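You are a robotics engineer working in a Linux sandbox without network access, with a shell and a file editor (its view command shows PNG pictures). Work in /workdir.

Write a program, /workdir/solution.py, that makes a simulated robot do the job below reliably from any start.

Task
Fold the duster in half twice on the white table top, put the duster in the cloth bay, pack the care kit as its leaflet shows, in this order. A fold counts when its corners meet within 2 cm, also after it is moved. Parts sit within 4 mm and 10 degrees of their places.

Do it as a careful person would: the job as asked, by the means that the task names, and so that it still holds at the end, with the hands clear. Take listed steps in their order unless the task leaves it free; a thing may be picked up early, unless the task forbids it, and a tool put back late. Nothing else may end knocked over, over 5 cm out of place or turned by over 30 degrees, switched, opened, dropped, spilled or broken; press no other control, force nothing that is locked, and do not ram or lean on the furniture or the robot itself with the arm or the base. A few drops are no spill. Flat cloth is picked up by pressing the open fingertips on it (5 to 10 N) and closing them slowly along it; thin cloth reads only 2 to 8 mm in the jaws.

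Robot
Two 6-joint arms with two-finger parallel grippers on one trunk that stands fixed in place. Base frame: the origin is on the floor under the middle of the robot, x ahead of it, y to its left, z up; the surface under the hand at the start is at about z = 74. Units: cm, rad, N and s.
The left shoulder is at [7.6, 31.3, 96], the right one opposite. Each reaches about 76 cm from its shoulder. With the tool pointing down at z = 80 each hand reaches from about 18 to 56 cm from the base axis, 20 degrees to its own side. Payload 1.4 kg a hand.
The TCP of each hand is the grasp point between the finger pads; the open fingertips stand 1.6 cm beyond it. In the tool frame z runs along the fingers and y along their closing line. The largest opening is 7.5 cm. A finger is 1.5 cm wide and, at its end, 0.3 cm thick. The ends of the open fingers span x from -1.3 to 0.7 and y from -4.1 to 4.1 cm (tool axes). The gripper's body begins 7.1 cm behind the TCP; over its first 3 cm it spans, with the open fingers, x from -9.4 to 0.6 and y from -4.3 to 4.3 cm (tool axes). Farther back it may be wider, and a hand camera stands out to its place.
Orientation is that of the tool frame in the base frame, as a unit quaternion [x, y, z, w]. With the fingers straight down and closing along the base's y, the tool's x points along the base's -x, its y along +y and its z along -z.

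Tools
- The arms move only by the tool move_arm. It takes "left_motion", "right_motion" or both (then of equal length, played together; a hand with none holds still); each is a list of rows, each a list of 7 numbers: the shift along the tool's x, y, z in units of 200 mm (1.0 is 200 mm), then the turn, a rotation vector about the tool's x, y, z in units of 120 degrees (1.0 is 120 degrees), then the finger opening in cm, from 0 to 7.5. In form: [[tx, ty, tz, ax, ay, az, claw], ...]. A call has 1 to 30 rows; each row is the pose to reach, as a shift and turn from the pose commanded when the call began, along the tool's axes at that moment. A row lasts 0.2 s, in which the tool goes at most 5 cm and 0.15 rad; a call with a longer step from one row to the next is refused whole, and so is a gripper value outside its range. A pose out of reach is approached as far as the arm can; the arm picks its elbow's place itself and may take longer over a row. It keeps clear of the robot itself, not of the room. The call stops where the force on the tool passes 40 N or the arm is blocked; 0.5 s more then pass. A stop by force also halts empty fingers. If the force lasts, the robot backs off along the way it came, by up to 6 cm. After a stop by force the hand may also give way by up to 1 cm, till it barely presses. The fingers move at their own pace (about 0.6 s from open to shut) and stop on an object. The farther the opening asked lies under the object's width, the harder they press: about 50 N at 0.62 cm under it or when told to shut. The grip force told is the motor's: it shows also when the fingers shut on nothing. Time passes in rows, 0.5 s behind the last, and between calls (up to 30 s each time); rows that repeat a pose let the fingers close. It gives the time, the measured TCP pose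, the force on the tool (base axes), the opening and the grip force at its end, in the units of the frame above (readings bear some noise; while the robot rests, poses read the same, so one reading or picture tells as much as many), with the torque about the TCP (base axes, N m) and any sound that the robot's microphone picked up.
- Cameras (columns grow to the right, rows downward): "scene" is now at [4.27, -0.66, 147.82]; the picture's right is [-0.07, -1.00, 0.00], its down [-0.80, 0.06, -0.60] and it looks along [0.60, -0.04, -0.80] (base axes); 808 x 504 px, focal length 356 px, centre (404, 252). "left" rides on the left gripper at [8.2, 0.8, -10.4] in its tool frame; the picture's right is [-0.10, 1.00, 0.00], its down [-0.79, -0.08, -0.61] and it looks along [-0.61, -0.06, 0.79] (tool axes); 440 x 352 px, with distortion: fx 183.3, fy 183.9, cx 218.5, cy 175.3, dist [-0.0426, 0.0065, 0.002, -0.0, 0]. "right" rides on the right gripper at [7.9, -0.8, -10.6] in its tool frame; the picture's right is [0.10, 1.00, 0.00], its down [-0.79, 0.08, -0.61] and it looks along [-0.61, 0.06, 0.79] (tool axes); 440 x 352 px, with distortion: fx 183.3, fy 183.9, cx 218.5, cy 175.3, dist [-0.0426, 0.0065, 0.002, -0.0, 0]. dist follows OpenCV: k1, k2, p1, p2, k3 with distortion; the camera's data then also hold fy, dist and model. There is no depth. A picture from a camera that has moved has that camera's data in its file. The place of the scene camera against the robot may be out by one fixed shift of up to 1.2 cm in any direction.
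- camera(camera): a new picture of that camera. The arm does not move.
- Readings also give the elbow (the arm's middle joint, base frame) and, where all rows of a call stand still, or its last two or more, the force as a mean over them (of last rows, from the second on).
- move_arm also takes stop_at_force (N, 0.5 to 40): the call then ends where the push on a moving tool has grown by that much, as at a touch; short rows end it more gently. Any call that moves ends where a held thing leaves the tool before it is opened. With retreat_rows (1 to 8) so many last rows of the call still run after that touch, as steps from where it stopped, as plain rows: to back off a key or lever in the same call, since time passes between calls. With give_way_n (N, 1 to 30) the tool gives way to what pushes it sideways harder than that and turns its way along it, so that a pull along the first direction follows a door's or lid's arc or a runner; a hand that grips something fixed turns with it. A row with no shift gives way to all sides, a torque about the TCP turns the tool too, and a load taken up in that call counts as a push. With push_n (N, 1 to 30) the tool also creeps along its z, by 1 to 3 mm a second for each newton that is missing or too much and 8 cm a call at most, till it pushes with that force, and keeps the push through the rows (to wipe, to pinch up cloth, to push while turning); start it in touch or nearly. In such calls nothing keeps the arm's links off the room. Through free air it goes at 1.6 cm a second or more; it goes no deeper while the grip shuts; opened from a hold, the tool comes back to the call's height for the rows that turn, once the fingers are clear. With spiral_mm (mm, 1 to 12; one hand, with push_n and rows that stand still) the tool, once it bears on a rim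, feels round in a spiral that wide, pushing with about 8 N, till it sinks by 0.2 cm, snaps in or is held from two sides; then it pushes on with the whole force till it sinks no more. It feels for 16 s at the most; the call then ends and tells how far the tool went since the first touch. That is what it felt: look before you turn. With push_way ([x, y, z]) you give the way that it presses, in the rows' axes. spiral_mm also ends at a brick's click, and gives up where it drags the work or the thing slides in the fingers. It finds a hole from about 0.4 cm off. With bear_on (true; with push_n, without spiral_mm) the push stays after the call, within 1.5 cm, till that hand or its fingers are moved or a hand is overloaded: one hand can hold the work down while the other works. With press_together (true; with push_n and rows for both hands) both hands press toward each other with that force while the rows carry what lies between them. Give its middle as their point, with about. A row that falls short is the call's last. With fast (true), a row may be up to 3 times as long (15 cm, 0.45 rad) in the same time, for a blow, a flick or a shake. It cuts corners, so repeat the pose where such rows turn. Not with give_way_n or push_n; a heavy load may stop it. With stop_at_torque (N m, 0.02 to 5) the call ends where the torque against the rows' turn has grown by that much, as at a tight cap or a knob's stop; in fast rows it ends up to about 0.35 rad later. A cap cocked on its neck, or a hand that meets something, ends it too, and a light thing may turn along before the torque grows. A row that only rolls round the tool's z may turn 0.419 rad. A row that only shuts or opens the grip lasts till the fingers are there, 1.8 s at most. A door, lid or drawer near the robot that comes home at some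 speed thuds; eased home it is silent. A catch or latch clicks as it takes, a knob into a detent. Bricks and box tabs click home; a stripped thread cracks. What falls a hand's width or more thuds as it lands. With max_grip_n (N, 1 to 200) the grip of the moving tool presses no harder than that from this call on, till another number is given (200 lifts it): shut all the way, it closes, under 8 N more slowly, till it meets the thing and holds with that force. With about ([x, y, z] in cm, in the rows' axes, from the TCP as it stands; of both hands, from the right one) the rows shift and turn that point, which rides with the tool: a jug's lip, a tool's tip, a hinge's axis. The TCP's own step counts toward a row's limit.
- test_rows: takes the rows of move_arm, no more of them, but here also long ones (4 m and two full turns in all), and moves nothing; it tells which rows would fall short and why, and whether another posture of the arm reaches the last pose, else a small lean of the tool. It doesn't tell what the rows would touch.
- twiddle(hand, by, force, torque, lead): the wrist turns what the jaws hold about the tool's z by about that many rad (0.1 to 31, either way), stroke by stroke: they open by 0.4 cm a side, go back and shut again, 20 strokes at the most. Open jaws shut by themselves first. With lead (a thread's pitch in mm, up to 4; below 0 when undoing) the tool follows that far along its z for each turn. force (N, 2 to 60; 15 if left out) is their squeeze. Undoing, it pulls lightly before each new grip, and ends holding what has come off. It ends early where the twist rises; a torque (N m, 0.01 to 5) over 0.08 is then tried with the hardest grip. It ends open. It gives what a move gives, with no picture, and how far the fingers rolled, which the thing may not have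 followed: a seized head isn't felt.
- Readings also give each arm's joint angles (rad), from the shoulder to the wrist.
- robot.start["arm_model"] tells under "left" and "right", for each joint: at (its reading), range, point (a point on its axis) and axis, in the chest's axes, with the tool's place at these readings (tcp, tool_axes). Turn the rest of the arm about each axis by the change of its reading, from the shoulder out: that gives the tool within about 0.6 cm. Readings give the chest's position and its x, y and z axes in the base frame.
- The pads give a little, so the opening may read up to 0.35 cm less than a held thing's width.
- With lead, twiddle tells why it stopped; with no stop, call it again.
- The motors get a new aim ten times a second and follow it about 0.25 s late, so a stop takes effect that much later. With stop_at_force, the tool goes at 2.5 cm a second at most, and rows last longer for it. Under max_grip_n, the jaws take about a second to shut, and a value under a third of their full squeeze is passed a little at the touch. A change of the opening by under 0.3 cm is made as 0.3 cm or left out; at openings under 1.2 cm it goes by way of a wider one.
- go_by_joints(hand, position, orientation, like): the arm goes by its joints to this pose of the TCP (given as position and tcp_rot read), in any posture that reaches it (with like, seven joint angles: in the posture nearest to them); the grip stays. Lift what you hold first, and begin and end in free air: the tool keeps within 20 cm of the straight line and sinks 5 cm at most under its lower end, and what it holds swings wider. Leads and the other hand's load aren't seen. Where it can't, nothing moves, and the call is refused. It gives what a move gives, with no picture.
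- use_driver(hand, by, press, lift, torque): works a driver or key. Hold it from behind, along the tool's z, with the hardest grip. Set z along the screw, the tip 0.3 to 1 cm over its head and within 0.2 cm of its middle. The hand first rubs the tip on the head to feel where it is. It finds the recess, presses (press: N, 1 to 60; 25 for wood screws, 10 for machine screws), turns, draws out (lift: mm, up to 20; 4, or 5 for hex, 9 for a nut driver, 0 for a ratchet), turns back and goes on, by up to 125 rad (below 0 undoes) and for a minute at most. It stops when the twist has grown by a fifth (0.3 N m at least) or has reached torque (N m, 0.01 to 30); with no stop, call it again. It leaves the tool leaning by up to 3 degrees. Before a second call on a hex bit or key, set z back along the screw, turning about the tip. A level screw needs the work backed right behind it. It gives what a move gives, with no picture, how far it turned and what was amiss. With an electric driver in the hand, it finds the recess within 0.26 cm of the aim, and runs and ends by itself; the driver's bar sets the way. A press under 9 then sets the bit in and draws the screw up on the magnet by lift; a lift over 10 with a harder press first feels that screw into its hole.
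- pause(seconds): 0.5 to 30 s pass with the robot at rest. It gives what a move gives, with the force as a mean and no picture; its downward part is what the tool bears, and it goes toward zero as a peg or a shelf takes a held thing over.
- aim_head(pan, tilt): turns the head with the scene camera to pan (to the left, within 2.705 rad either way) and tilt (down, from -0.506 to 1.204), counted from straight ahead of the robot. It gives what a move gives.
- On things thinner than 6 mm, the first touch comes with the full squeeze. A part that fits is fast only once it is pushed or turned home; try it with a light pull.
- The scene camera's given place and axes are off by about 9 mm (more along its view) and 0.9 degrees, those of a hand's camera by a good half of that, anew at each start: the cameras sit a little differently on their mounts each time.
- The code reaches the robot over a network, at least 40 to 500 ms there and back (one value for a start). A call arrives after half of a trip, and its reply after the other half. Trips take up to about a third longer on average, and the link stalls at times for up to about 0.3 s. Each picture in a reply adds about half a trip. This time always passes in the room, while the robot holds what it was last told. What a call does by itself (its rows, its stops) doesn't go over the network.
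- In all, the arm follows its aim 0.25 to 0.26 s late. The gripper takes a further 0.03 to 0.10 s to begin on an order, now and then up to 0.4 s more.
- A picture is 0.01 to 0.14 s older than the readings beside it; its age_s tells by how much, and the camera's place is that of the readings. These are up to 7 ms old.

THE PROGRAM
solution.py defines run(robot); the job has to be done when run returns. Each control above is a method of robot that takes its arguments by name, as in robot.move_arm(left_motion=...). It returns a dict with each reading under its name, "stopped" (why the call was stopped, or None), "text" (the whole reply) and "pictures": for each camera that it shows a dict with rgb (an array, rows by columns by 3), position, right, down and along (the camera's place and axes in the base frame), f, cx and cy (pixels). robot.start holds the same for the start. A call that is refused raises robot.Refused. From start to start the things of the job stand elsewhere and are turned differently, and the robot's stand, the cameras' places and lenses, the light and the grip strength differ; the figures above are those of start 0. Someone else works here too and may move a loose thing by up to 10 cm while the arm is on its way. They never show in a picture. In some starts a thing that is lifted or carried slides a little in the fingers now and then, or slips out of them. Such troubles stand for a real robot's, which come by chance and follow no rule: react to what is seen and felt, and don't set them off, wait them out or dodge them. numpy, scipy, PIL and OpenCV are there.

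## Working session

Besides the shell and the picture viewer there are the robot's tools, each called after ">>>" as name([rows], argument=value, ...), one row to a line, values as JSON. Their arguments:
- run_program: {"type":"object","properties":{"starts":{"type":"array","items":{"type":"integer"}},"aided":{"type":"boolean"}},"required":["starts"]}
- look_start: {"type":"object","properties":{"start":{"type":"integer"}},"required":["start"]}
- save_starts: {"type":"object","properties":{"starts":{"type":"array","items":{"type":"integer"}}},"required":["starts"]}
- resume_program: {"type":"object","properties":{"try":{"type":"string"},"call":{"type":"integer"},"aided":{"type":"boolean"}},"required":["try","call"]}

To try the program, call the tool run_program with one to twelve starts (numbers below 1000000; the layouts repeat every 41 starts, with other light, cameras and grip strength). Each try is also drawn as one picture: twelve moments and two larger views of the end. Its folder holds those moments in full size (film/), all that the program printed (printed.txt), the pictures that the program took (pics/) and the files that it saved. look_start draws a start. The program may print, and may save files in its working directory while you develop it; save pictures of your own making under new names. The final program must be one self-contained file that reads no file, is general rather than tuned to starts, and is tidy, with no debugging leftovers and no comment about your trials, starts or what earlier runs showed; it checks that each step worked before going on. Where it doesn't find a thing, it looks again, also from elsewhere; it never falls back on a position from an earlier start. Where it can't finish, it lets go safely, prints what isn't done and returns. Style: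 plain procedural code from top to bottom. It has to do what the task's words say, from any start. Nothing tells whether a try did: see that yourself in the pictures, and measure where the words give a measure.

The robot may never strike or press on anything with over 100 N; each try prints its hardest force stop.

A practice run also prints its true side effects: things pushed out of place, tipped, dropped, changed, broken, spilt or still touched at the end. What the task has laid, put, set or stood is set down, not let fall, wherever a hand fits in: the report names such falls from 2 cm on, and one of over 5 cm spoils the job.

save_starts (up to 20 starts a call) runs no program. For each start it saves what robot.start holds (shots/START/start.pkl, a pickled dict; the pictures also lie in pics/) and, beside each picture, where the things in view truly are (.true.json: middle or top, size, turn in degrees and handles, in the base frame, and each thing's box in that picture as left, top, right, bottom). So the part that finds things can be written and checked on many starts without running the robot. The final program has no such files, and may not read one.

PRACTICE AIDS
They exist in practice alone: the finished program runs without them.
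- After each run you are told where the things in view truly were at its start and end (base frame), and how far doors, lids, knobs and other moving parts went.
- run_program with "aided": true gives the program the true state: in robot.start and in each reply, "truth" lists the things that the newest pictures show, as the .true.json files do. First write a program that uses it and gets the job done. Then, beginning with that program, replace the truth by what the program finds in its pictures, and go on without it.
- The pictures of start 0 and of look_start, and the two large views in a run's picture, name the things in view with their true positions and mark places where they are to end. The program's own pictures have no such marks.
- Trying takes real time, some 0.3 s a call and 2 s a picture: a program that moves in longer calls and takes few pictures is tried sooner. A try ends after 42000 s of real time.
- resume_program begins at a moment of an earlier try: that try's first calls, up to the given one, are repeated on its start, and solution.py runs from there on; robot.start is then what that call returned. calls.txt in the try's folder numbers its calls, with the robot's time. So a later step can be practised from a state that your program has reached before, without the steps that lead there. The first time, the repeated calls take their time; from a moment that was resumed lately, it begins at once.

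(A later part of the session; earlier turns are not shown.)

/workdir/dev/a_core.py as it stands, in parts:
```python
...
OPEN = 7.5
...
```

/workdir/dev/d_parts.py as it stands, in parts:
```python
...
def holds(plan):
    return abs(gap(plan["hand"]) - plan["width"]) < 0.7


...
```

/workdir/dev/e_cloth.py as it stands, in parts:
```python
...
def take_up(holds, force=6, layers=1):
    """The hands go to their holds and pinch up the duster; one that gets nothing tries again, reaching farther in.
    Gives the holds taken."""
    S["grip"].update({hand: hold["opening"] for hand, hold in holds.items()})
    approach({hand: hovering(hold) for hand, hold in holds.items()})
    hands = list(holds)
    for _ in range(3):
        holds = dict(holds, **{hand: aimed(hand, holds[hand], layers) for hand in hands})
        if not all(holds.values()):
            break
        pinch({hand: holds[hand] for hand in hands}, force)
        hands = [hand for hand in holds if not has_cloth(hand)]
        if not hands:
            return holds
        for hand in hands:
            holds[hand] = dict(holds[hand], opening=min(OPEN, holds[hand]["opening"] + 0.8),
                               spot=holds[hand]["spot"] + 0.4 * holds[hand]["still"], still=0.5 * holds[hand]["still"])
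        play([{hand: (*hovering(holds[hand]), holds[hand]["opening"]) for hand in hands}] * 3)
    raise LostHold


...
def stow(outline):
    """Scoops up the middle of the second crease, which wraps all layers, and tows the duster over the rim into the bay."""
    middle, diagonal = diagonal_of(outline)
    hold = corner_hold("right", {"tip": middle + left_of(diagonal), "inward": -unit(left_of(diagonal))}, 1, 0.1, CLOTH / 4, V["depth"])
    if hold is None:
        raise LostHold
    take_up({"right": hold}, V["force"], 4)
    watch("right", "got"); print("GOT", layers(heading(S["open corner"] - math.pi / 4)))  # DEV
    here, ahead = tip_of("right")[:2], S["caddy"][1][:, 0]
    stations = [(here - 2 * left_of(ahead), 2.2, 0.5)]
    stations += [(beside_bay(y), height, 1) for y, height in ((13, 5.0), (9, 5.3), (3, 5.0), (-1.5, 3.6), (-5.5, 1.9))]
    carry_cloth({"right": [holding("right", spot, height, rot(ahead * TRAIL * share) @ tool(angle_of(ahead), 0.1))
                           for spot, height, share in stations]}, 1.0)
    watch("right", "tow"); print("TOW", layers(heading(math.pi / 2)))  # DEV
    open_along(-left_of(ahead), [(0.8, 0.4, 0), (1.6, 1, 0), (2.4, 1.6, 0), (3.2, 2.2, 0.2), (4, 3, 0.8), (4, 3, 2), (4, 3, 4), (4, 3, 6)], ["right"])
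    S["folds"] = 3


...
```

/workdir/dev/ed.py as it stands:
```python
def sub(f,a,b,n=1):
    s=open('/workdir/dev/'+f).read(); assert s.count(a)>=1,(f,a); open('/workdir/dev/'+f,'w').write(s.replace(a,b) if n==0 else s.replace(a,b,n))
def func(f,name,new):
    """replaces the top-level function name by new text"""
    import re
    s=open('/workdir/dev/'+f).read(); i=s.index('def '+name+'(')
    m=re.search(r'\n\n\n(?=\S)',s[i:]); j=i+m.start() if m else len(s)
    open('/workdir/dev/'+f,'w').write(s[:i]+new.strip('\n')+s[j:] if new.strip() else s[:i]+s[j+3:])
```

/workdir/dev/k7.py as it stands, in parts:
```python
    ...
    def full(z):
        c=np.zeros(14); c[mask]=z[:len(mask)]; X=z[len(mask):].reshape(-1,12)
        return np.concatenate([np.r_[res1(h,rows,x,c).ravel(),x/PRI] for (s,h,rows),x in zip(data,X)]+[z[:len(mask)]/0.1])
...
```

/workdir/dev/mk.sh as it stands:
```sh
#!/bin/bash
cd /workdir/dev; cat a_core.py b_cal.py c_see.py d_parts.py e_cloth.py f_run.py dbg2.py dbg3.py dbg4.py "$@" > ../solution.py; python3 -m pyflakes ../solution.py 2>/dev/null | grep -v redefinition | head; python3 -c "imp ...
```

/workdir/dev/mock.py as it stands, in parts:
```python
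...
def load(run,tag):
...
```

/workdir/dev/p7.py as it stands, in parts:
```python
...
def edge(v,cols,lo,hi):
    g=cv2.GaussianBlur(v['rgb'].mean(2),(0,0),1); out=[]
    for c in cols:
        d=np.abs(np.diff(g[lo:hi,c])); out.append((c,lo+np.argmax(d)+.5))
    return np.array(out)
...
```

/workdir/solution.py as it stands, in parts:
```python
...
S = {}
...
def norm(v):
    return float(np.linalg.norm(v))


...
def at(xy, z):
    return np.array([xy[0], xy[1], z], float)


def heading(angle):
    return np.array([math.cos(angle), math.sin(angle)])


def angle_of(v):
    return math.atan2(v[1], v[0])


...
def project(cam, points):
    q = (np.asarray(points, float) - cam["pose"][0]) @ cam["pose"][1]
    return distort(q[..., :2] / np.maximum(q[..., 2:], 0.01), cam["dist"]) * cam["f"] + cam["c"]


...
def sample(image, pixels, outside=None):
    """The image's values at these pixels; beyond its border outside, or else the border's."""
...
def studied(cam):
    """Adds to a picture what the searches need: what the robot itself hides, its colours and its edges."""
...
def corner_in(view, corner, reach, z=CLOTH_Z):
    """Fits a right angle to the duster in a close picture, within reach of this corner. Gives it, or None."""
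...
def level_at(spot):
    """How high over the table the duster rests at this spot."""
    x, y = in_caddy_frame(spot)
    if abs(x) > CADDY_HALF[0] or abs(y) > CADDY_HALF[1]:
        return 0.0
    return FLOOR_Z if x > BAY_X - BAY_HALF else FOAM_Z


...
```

View /tmp/m.png

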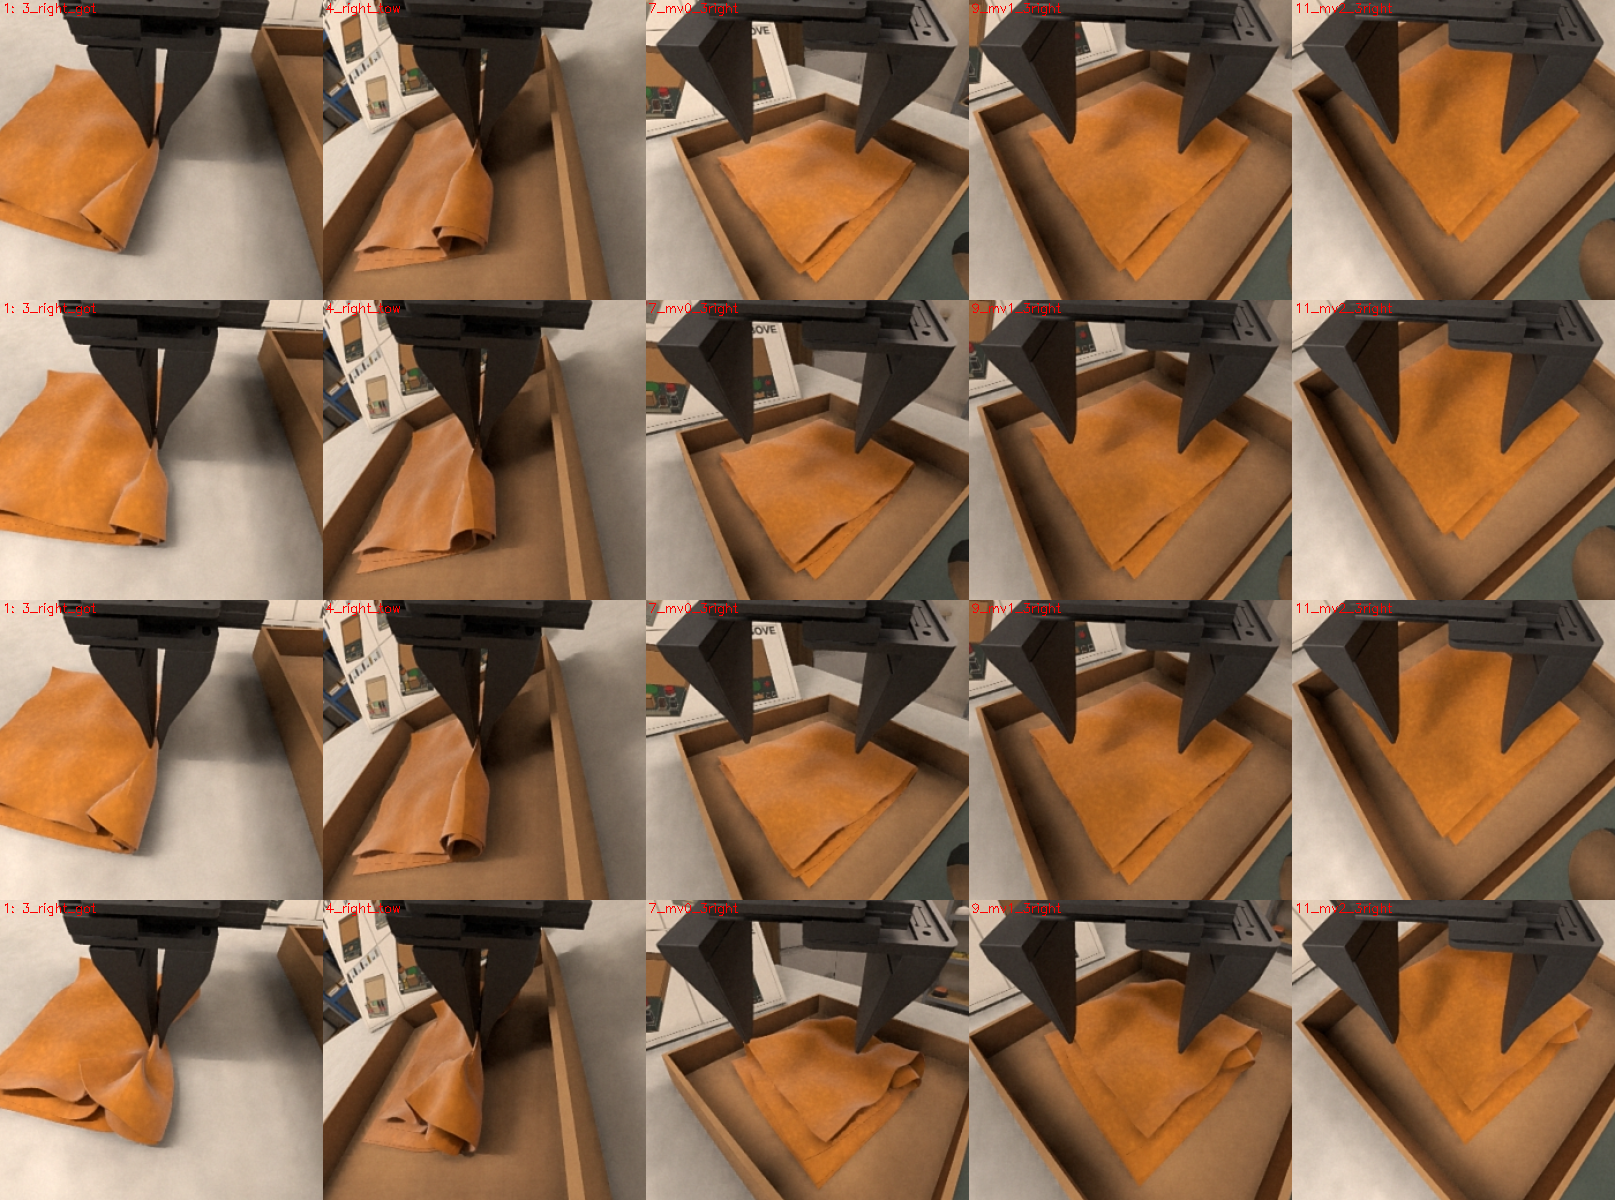

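```bash
cd /workdir/dev; cat > /tmp/e.py <<'E'
from ed import *
sub('e_cloth.py','V["depth"]','3.0')
sub('e_cloth.py','V["force"]','7')
sub('e_cloth.py','''            holds[hand] = dict(holds[hand], opening=min(OPEN, holds[hand]["opening"] + 0.8),
                               spot=holds[hand]["spot"] + 0.4 * holds[hand]["still"], still=0.5 * holds[hand]["still"])''','''            hold, (more, steady) = holds[hand], (0.8, 0.5) if layers == 1 else (0.5, 1.0)
            holds[hand] = dict(hold, opening=min(OPEN, hold["opening"] + more), spot=hold["spot"] + more / 2 * hold["still"],
                               still=steady * hold["still"])''')
E
PYTHONPATH=. python3 /tmp/e.py; cat vv.py; cat t16.py; grep -n "def look" -A22 c_see.py; grep -n "def tones_of\|def prepared\|def leaving_out" -A16 c_see.py | head -70
```

```text
"""vv.py glob k: enhanced crops of view pickles"""
import sys,glob,pickle,cv2,numpy as np
fs=sorted(sum((glob.glob('/workdir/runs/'+g) for g in sys.argv[3:]),[])); k=float(sys.argv[1]); n=int(sys.argv[2]); ims=[]
for f in fs:
    d=pickle.load(open(f,'rb')); im=d['view']['rgb'][::-1,::-1,::-1][60:320,70:370]
    im=cv2.resize(im,None,fx=k,fy=k,interpolation=cv2.INTER_CUBIC).copy()
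    t=''
    if d['truth']:
        C=np.array(d['truth'][0]); D=np.sort(np.linalg.norm(C[:,None]-C,axis=2).ravel()); t='%.1f %.1f'%(D[7],D[-1])
    cv2.putText(im,f.split('runs/')[1][:-4].replace('start','')+' '+t,(2,14),0,0.5,(255,0,0),1); ims.append(im)
while len(ims)%n: ims.append(ims[0]*0)
cv2.imwrite('/tmp/m.png',np.vstack([np.hstack(ims[i:i+n]) for i in range(0,len(ims),n)]))
from mock import *
import cv2
M=load('164_start29','edge29'); S=M.S; P=print; M.print=lambda *a:None; M.keep=lambda *a,**k:None
import importlib.util
spec=importlib.util.spec_from_file_location('sol2','/workdir/solution.py'); N=importlib.util.module_from_spec(spec); spec.loader.exec_module(N); M=N; S=M.S; M.print=lambda *a:None; M.keep=lambda *a,**k:None
ims=[]
for f in sorted(sum((glob.glob('/workdir/runs/'+g) for g in sys.argv[1:]),[])):
    d=pickle.load(open(f,'rb')); S.update(d['S']); view=M.studied(d['view']); corner=d['S']['far'][view['name']]
    z=M.CLOTH_Z+0.2+M.level_at(corner['tip'])
    seen=M.corner_in(view,dict(corner,legs=6.0),3.0,z); c=seen or corner
    a,b=(M.heading(M.angle_of(c['inward'])+s*math.pi/4) for s in (1,-1))
    st=np.arange(-2,8,0.04); pl=c['tip']+st[:,None,None]*a+st[None,:,None]*b
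    px=M.project(view,np.dstack([pl,np.full(pl.shape[:2],z)]))
    im=M.sample(view['rgb'],px)[:,:,::-1].copy()
    L=np.log(view['rgb'].astype(np.float32)@np.float32([.55,.35,.1])+6)
    hp=np.abs(cv2.GaussianBlur(L,(0,0),0.9)-cv2.GaussianBlur(L,(0,0),2.2))
    g=M.sample(hp,px); noise=np.median(g[110:,110:])
    e=cv2.applyColorMap(np.uint8(np.clip(g/0.06,0,1)*255),cv2.COLORMAP_JET)
    C=np.array(d['truth'][0])+M.at(d['gauge'],0); C=C[np.argsort(np.linalg.norm(C[:,:2]-c['tip'],axis=1))][:2 if 'chk1' in f else 4]
    for q in C: cv2.circle(im,(int(((q[:2]-c['tip'])@b+2)/.04),int(((q[:2]-c['tip'])@a+2)/.04)),3,(255,0,0),-1)
    tip=M.top_corner(view,c,z); cv2.drawMarker(im,(int(((tip-c['tip'])@b+2)/.04),int(((tip-c['tip'])@a+2)/.04)),(0,0,255),1,9); cv2.putText(e,'%.1f %.1f'%(M.norm(tip-c['tip']),M.norm(tip-corner['tip'])),(120,14),0,0.5,(255,255,255),1)
    for x in (im,e): cv2.drawMarker(x,(50,50),(0,200,0),0,9)
    cv2.putText(im,f.split('runs/')[1][4:-4].replace('start','')+' %.1f'%np.linalg.norm(C[:,None]-C,axis=2).max()+(' none' if not seen else ' B' if seen['blunt'] else ''),(2,14),0,0.45,(255,0,0),1)
    cv2.putText(e,'%.4f'%noise,(2,14),0,0.45,(255,255,255),1)
    ims.append(np.hstack([im,e]))
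n=4
while len(ims)%n: ims.append(ims[0]*0)
cv2.imwrite('/tmp/m.png',np.vstack([np.hstack(ims[i:i+n]) for i in range(0,len(ims),n)]))
144:def look(name):
145-    return studied(picture(name))
146-
147-
148-def likeness(view, colour):
149-    """For each pixel, from 0 to 1, how well it has this colour."""
150-    if colour not in view["likeness"]:
151-        centre, tolerance = np.float32(COLOURS[colour]).reshape(2, 3)
152-        view["likeness"][colour] = np.exp(-0.5 * (((view["tones"] - centre) / tolerance) ** 2).sum(2))
153-    return view["likeness"][colour]
154-
155-
156-def edges_seen(shape, view, places, R):
157-    """For the shape at each of the places: its edge points, their pixels and normals, and which of them show."""
158-    points, directions, normals, others, crease = shape["edges"]
159-    points = places[:, None] + points @ R.T
160-    to_camera = view["pose"][0] - points
161-    first, second = ((to_camera * (n @ R.T)).sum(-1) > 0 for n in (normals, others))
162-    pixels = project(view, points)
163-    along = unit(project(view, points + 0.05 * directions @ R.T) - pixels)
164-    shows = ((first != second) | (first & crease)) & (sample(view["free"], pixels, 0) > 0)
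165-    return points, pixels, along[..., ::-1] * [-1, 1], shows
166-
```

```bash
cd /workdir/dev; ./mk.sh l2.py; cat > t18.py <<'E'
import sys,glob,pickle,cv2,math,numpy as np,importlib.util,os
os.chdir('/tmp')
spec=importlib.util.spec_from_file_location('sol2','/workdir/solution.py'); M=importlib.util.module_from_spec(spec); spec.loader.exec_module(M); S=M.S; M.print=lambda *a:None; M.keep=lambda *a,**k:None
exec(open('/workdir/dev/chk.py').read(),M.__dict__)
ims=[]
for f in sorted(sum((glob.glob('/workdir/runs/'+g) for g in sys.argv[1:]),[])):
    d=pickle.load(open(f,'rb')); S.update(d['S']); view=M.studied(d['view']); corner=d['S']['far'][view['name']]
    z=M.CLOTH_Z+0.2+M.level_at(corner['tip']+5*corner['inward'])
    seen=M.corner_in(view,dict(corner,legs=6.0),3.0,z); c=seen or corner
    if not d['truth'] or not seen: continue
    C=np.array(d['truth'][0])+M.at(d['gauge'],0); C=C[np.argsort(np.linalg.norm(C[:,:2]-c['tip'],axis=1))][:2 if 'chk1' in f else 4]
    S['dbg']=[]; r=[M.edge_inside(view,c,way,z) for way in (1,-1)]
    k=2; im=cv2.resize(view['rgb'][:,:,::-1],None,fx=k,fy=k,interpolation=cv2.INTER_CUBIC)
    for q in C: cv2.circle(im,tuple(int(v) for v in (M.project(view,q)+.5)*k),2,(255,0,0),-1)
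    u=((M.project(view,M.at(c['tip']+3.5*c['inward'],z))+.5)*k).astype(int)
    im=cv2.getRectSubPix(im,(380,260),(float(u[0]),float(u[1])))[::-1,::-1].copy()
    true=np.linalg.norm(C[:,None]-C,axis=2).max(); t2=np.linalg.norm(C[:,None,:2]-C[:,:2],axis=2).max()
    cv2.putText(im,f.split('runs/')[1][:-4].replace('start','')+' %.1f %.1f'%(true,t2),(2,14),0,0.45,(255,0,0),1)
    cv2.putText(im,'%.1f %.1f = %.1f'%(*r,M.norm(r)),(2,250),0,0.6,(0,0,255) if (M.norm(r)<1.8)!=(true<2.05) else (0,120,0),2)
    e=np.vstack([cv2.resize(x,(95,130),interpolation=cv2.INTER_AREA) for x in S['dbg']])
    ims.append(np.hstack([im,e]))
n=4
while len(ims)%n: ims.append(ims[0]*0)
cv2.imwrite('/tmp/m.png',np.vstack([np.hstack(ims[i:i+n]) for i in range(0,len(ims),n)]))
E
cat > chk.py <<'E'
def edge_inside(view, corner, way, z):
    """How far inside one leg of the outline's corner the innermost edge of a layer runs."""
    along, inward = (heading(angle_of(corner["inward"]) + side * way * math.pi / 4) for side in (-1, 1))
    lengths, depths = np.arange(3.0, 9.5, 0.1), np.arange(-1.0, 5.5, 0.05)
    spots = corner["tip"] + lengths[:, None, None] * along + depths[:, None] * inward
    light = sample(np.log(np.float32(view["rgb"]) + 10), project(view, np.dstack([spots, np.full(spots.shape[:2], z)])))
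    fine, coarse = (cv2.GaussianBlur(light @ np.float32([0.4, 0.4, 0.2]), (0, 0), sigmaX=blur, sigmaY=2) for blur in (1.5, 3.5))
    contrast = np.hypot(fine - coarse, 3 * np.gradient(fine - coarse, axis=1))
    marks = np.clip(contrast / max(0.02, 4 * np.median(contrast)), 0, 1) ** 2
    best = marks[-1]
    for row in marks[-2::-1]:
        best = row + np.max([best, np.roll(best, 1) - 0.3, np.roll(best, -1) - 0.3], 0)
    S['dbg'].append(cv2.applyColorMap(np.uint8(255*np.vstack([np.tile(best/len(marks),(10,1)),marks]).T[::-1]),cv2.COLORMAP_JET))
    peaks = (best > 0.55 * len(marks)) & (best == cv2.dilate(best[None], np.ones((1, 13)))[0])
    return max(0.0, depths[peaks].max(initial=0.0))
E
python3 t18.py '*/v*chk[23]*.pkl' '*/v*mv0*.pkl' '164*/v*chk1*.pkl'
```

```text
(no output)
```

View /tmp/m.png

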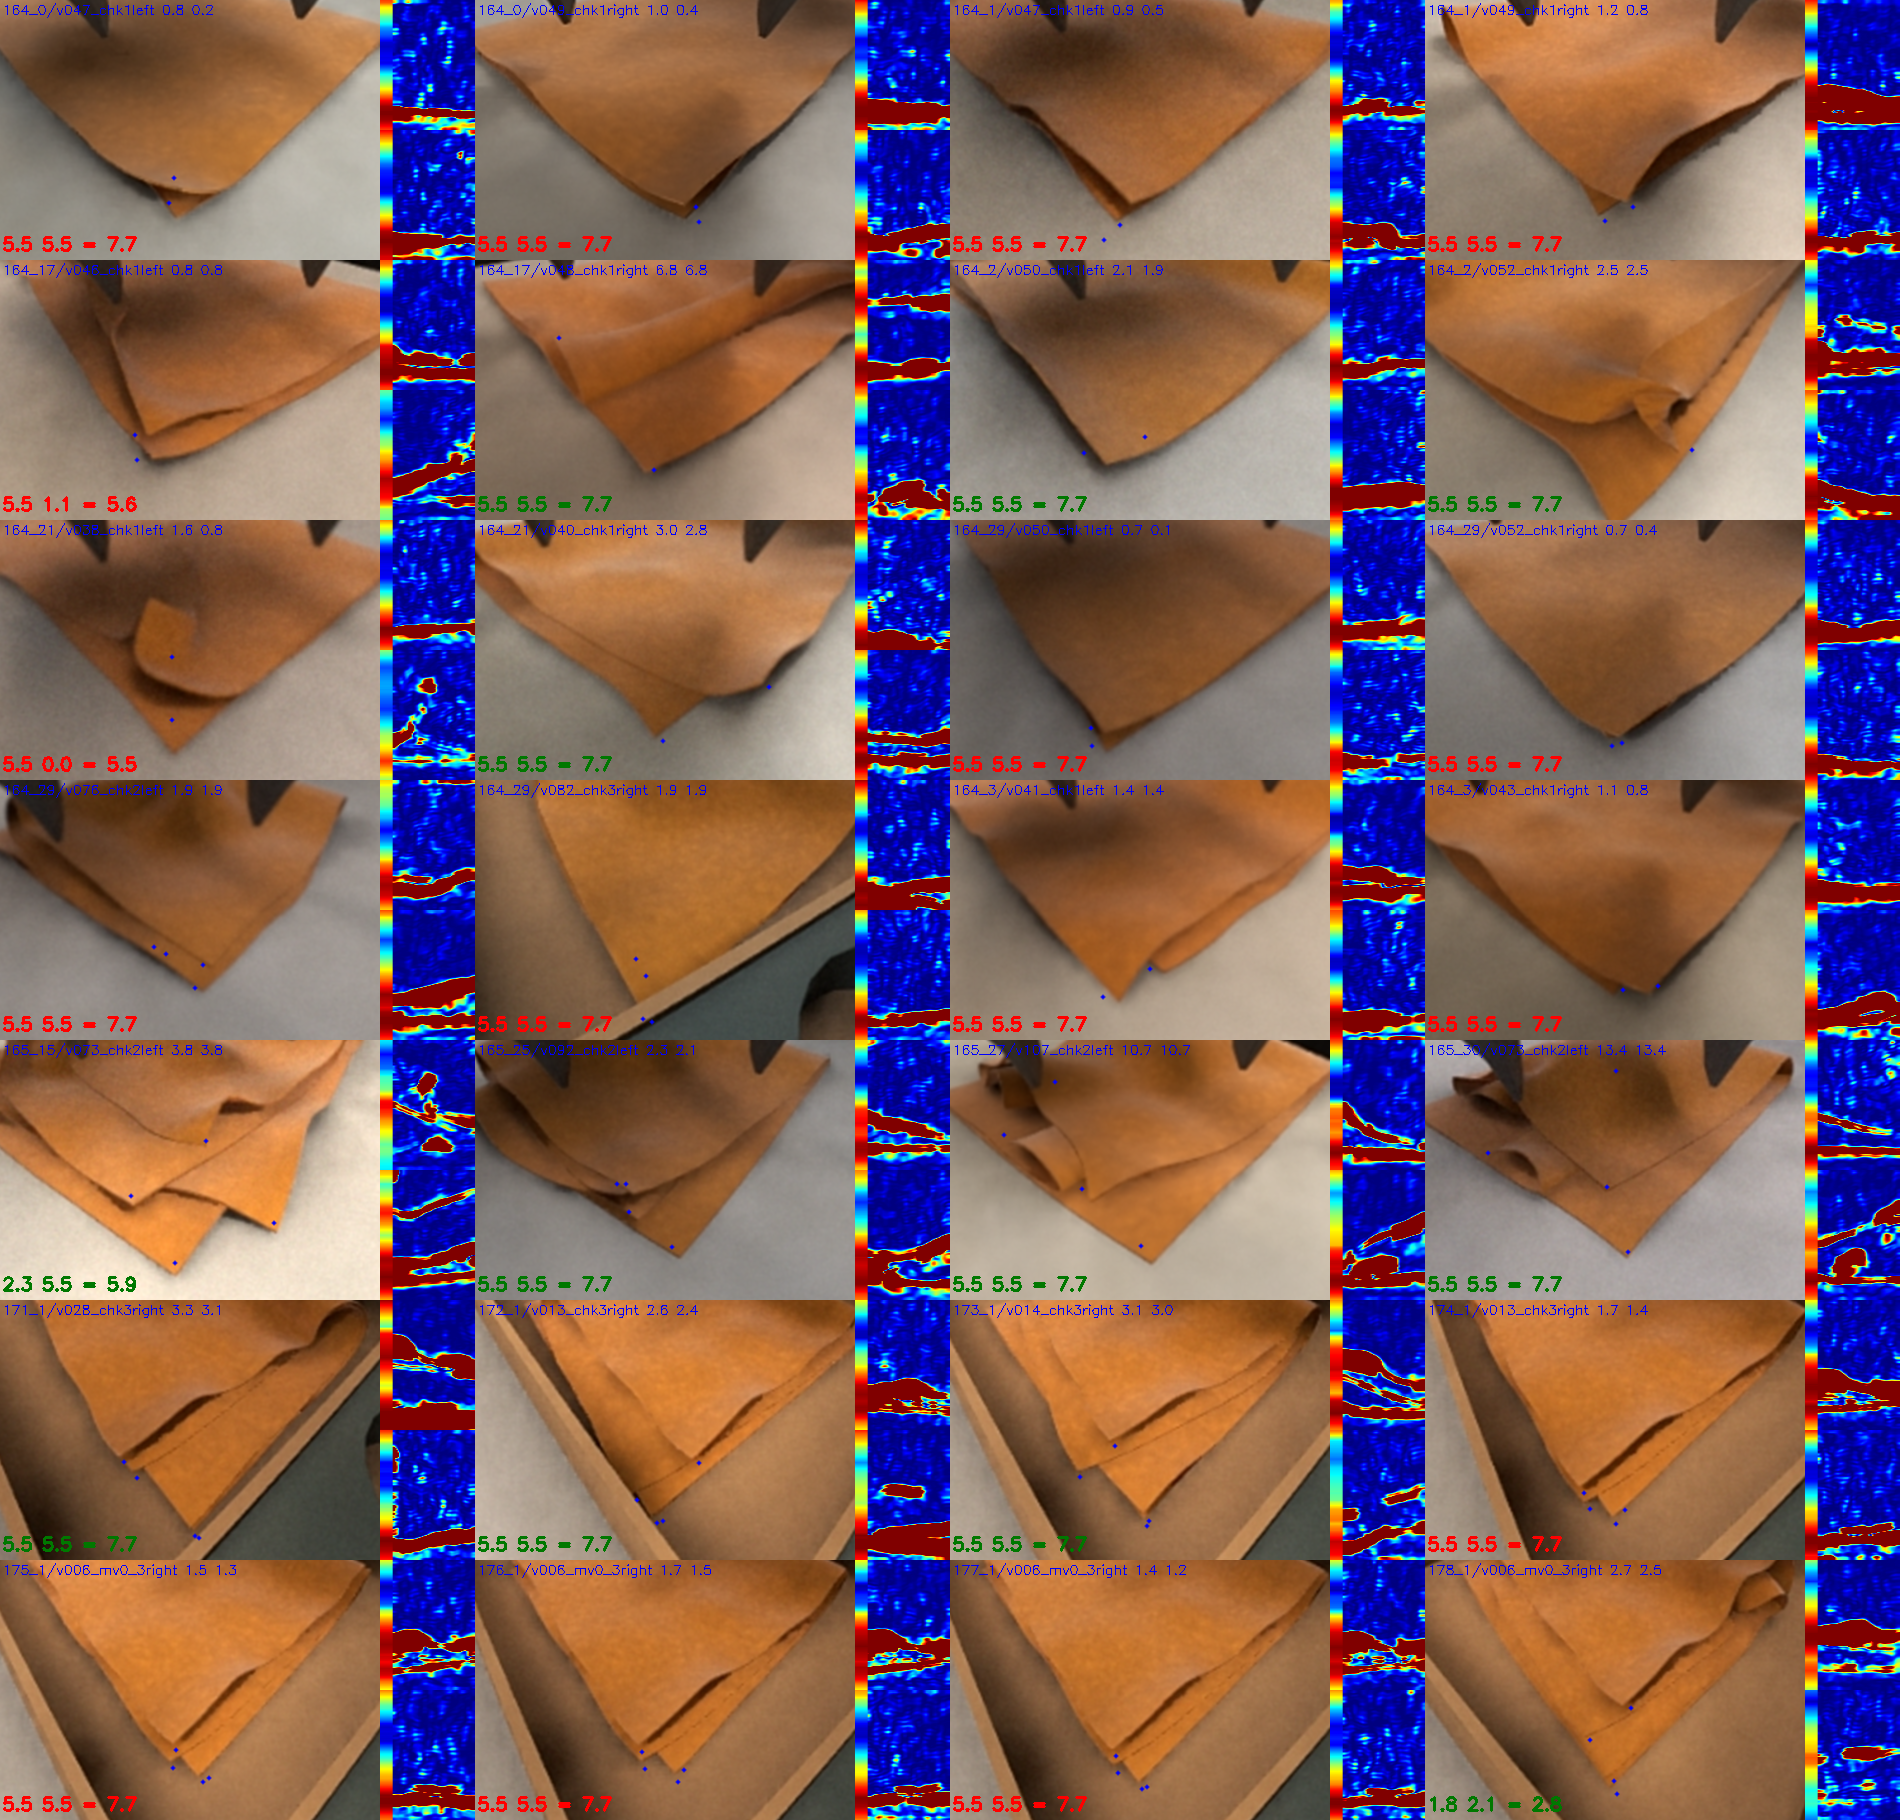

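```bash
cd /workdir/dev; cat > chk.py <<'E'
def top_corner(view, corner, z):
    """The corner of the top layer: the nearest point to the outline's corner that can be reached from well inside
    without crossing an edge."""
    legs = np.array([heading(angle_of(corner["inward"]) + side * math.pi / 4) for side in (1, -1)])
    spots = corner["tip"] + np.dstack(np.meshgrid(*[np.arange(-2, 8, 0.05)] * 2)) @ legs
    light = np.log(np.float32(view["rgb"]) + 10) @ np.float32([0.4, 0.4, 0.2])
    light = sample(light, project(view, np.dstack([spots, np.full(spots.shape[:2], z)])))
    detail = cv2.GaussianBlur(light, (0, 0), 1.5) - cv2.GaussianBlur(light, (0, 0), 3.2)
    contrast = cv2.GaussianBlur(np.hypot(detail, 3 * np.hypot(*np.gradient(detail))), (0, 0), 1.5)
    marks = np.uint8(contrast > max(0.014, 2.6 * np.median(contrast[100:, 100:])))
    _, labels, sizes, _ = cv2.connectedComponentsWithStats(marks)
    smooth = cv2.erode(1 - marks * (sizes[:, 2:4].max(1) > 20)[labels], np.ones((25, 25)))
    smooth[:40] = smooth[:, :40] = 0
    labels = cv2.connectedComponents(smooth)[1]
    inner = labels[140:, 140:]
    if not inner.any():
        S['dbg']=[cv2.applyColorMap(marks*255,cv2.COLORMAP_JET)]
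        return spots[-1, -1]
    top = cv2.dilate(np.uint8(labels == np.bincount(inner[inner > 0]).argmax()), np.ones((37, 37)))
    S['dbg']=[cv2.applyColorMap(marks*170+top*85,cv2.COLORMAP_JET)]; S['med']=np.median(contrast[100:, 100:])
    return spots[top > 0][np.linalg.norm(spots[top > 0] - corner["tip"], axis=1).argmin()]
E
python3 - <<'E'
s=open('/workdir/dev/t18.py').read()
s=s.replace("r=[M.edge_inside(view,c,way,z) for way in (1,-1)]","r=M.top_corner(view,c,z)-c['tip']")
s=s.replace("e=np.vstack([cv2.resize(x,(95,130),interpolation=cv2.INTER_AREA) for x in S['dbg']])","e=np.vstack([cv2.resize(S['dbg'][0],(130,130),interpolation=cv2.INTER_AREA),np.zeros((80,130,3),np.uint8)]); cv2.putText(e,'%.4f'%S['med'],(2,160),0,0.5,(255,255,255),1)")
s=s.replace("(380,260)","(250,210)").replace("(2,250)","(2,200)").replace("k=2;","k=1.6;").replace("n=4","n=5").replace("+3.5*c","+2.5*c")
open('/workdir/dev/t18.py','w').write(s)
E
python3 t18.py '*/v*chk*.pkl' '*/v*mv0*.pkl'
```

```text
(no output)
```

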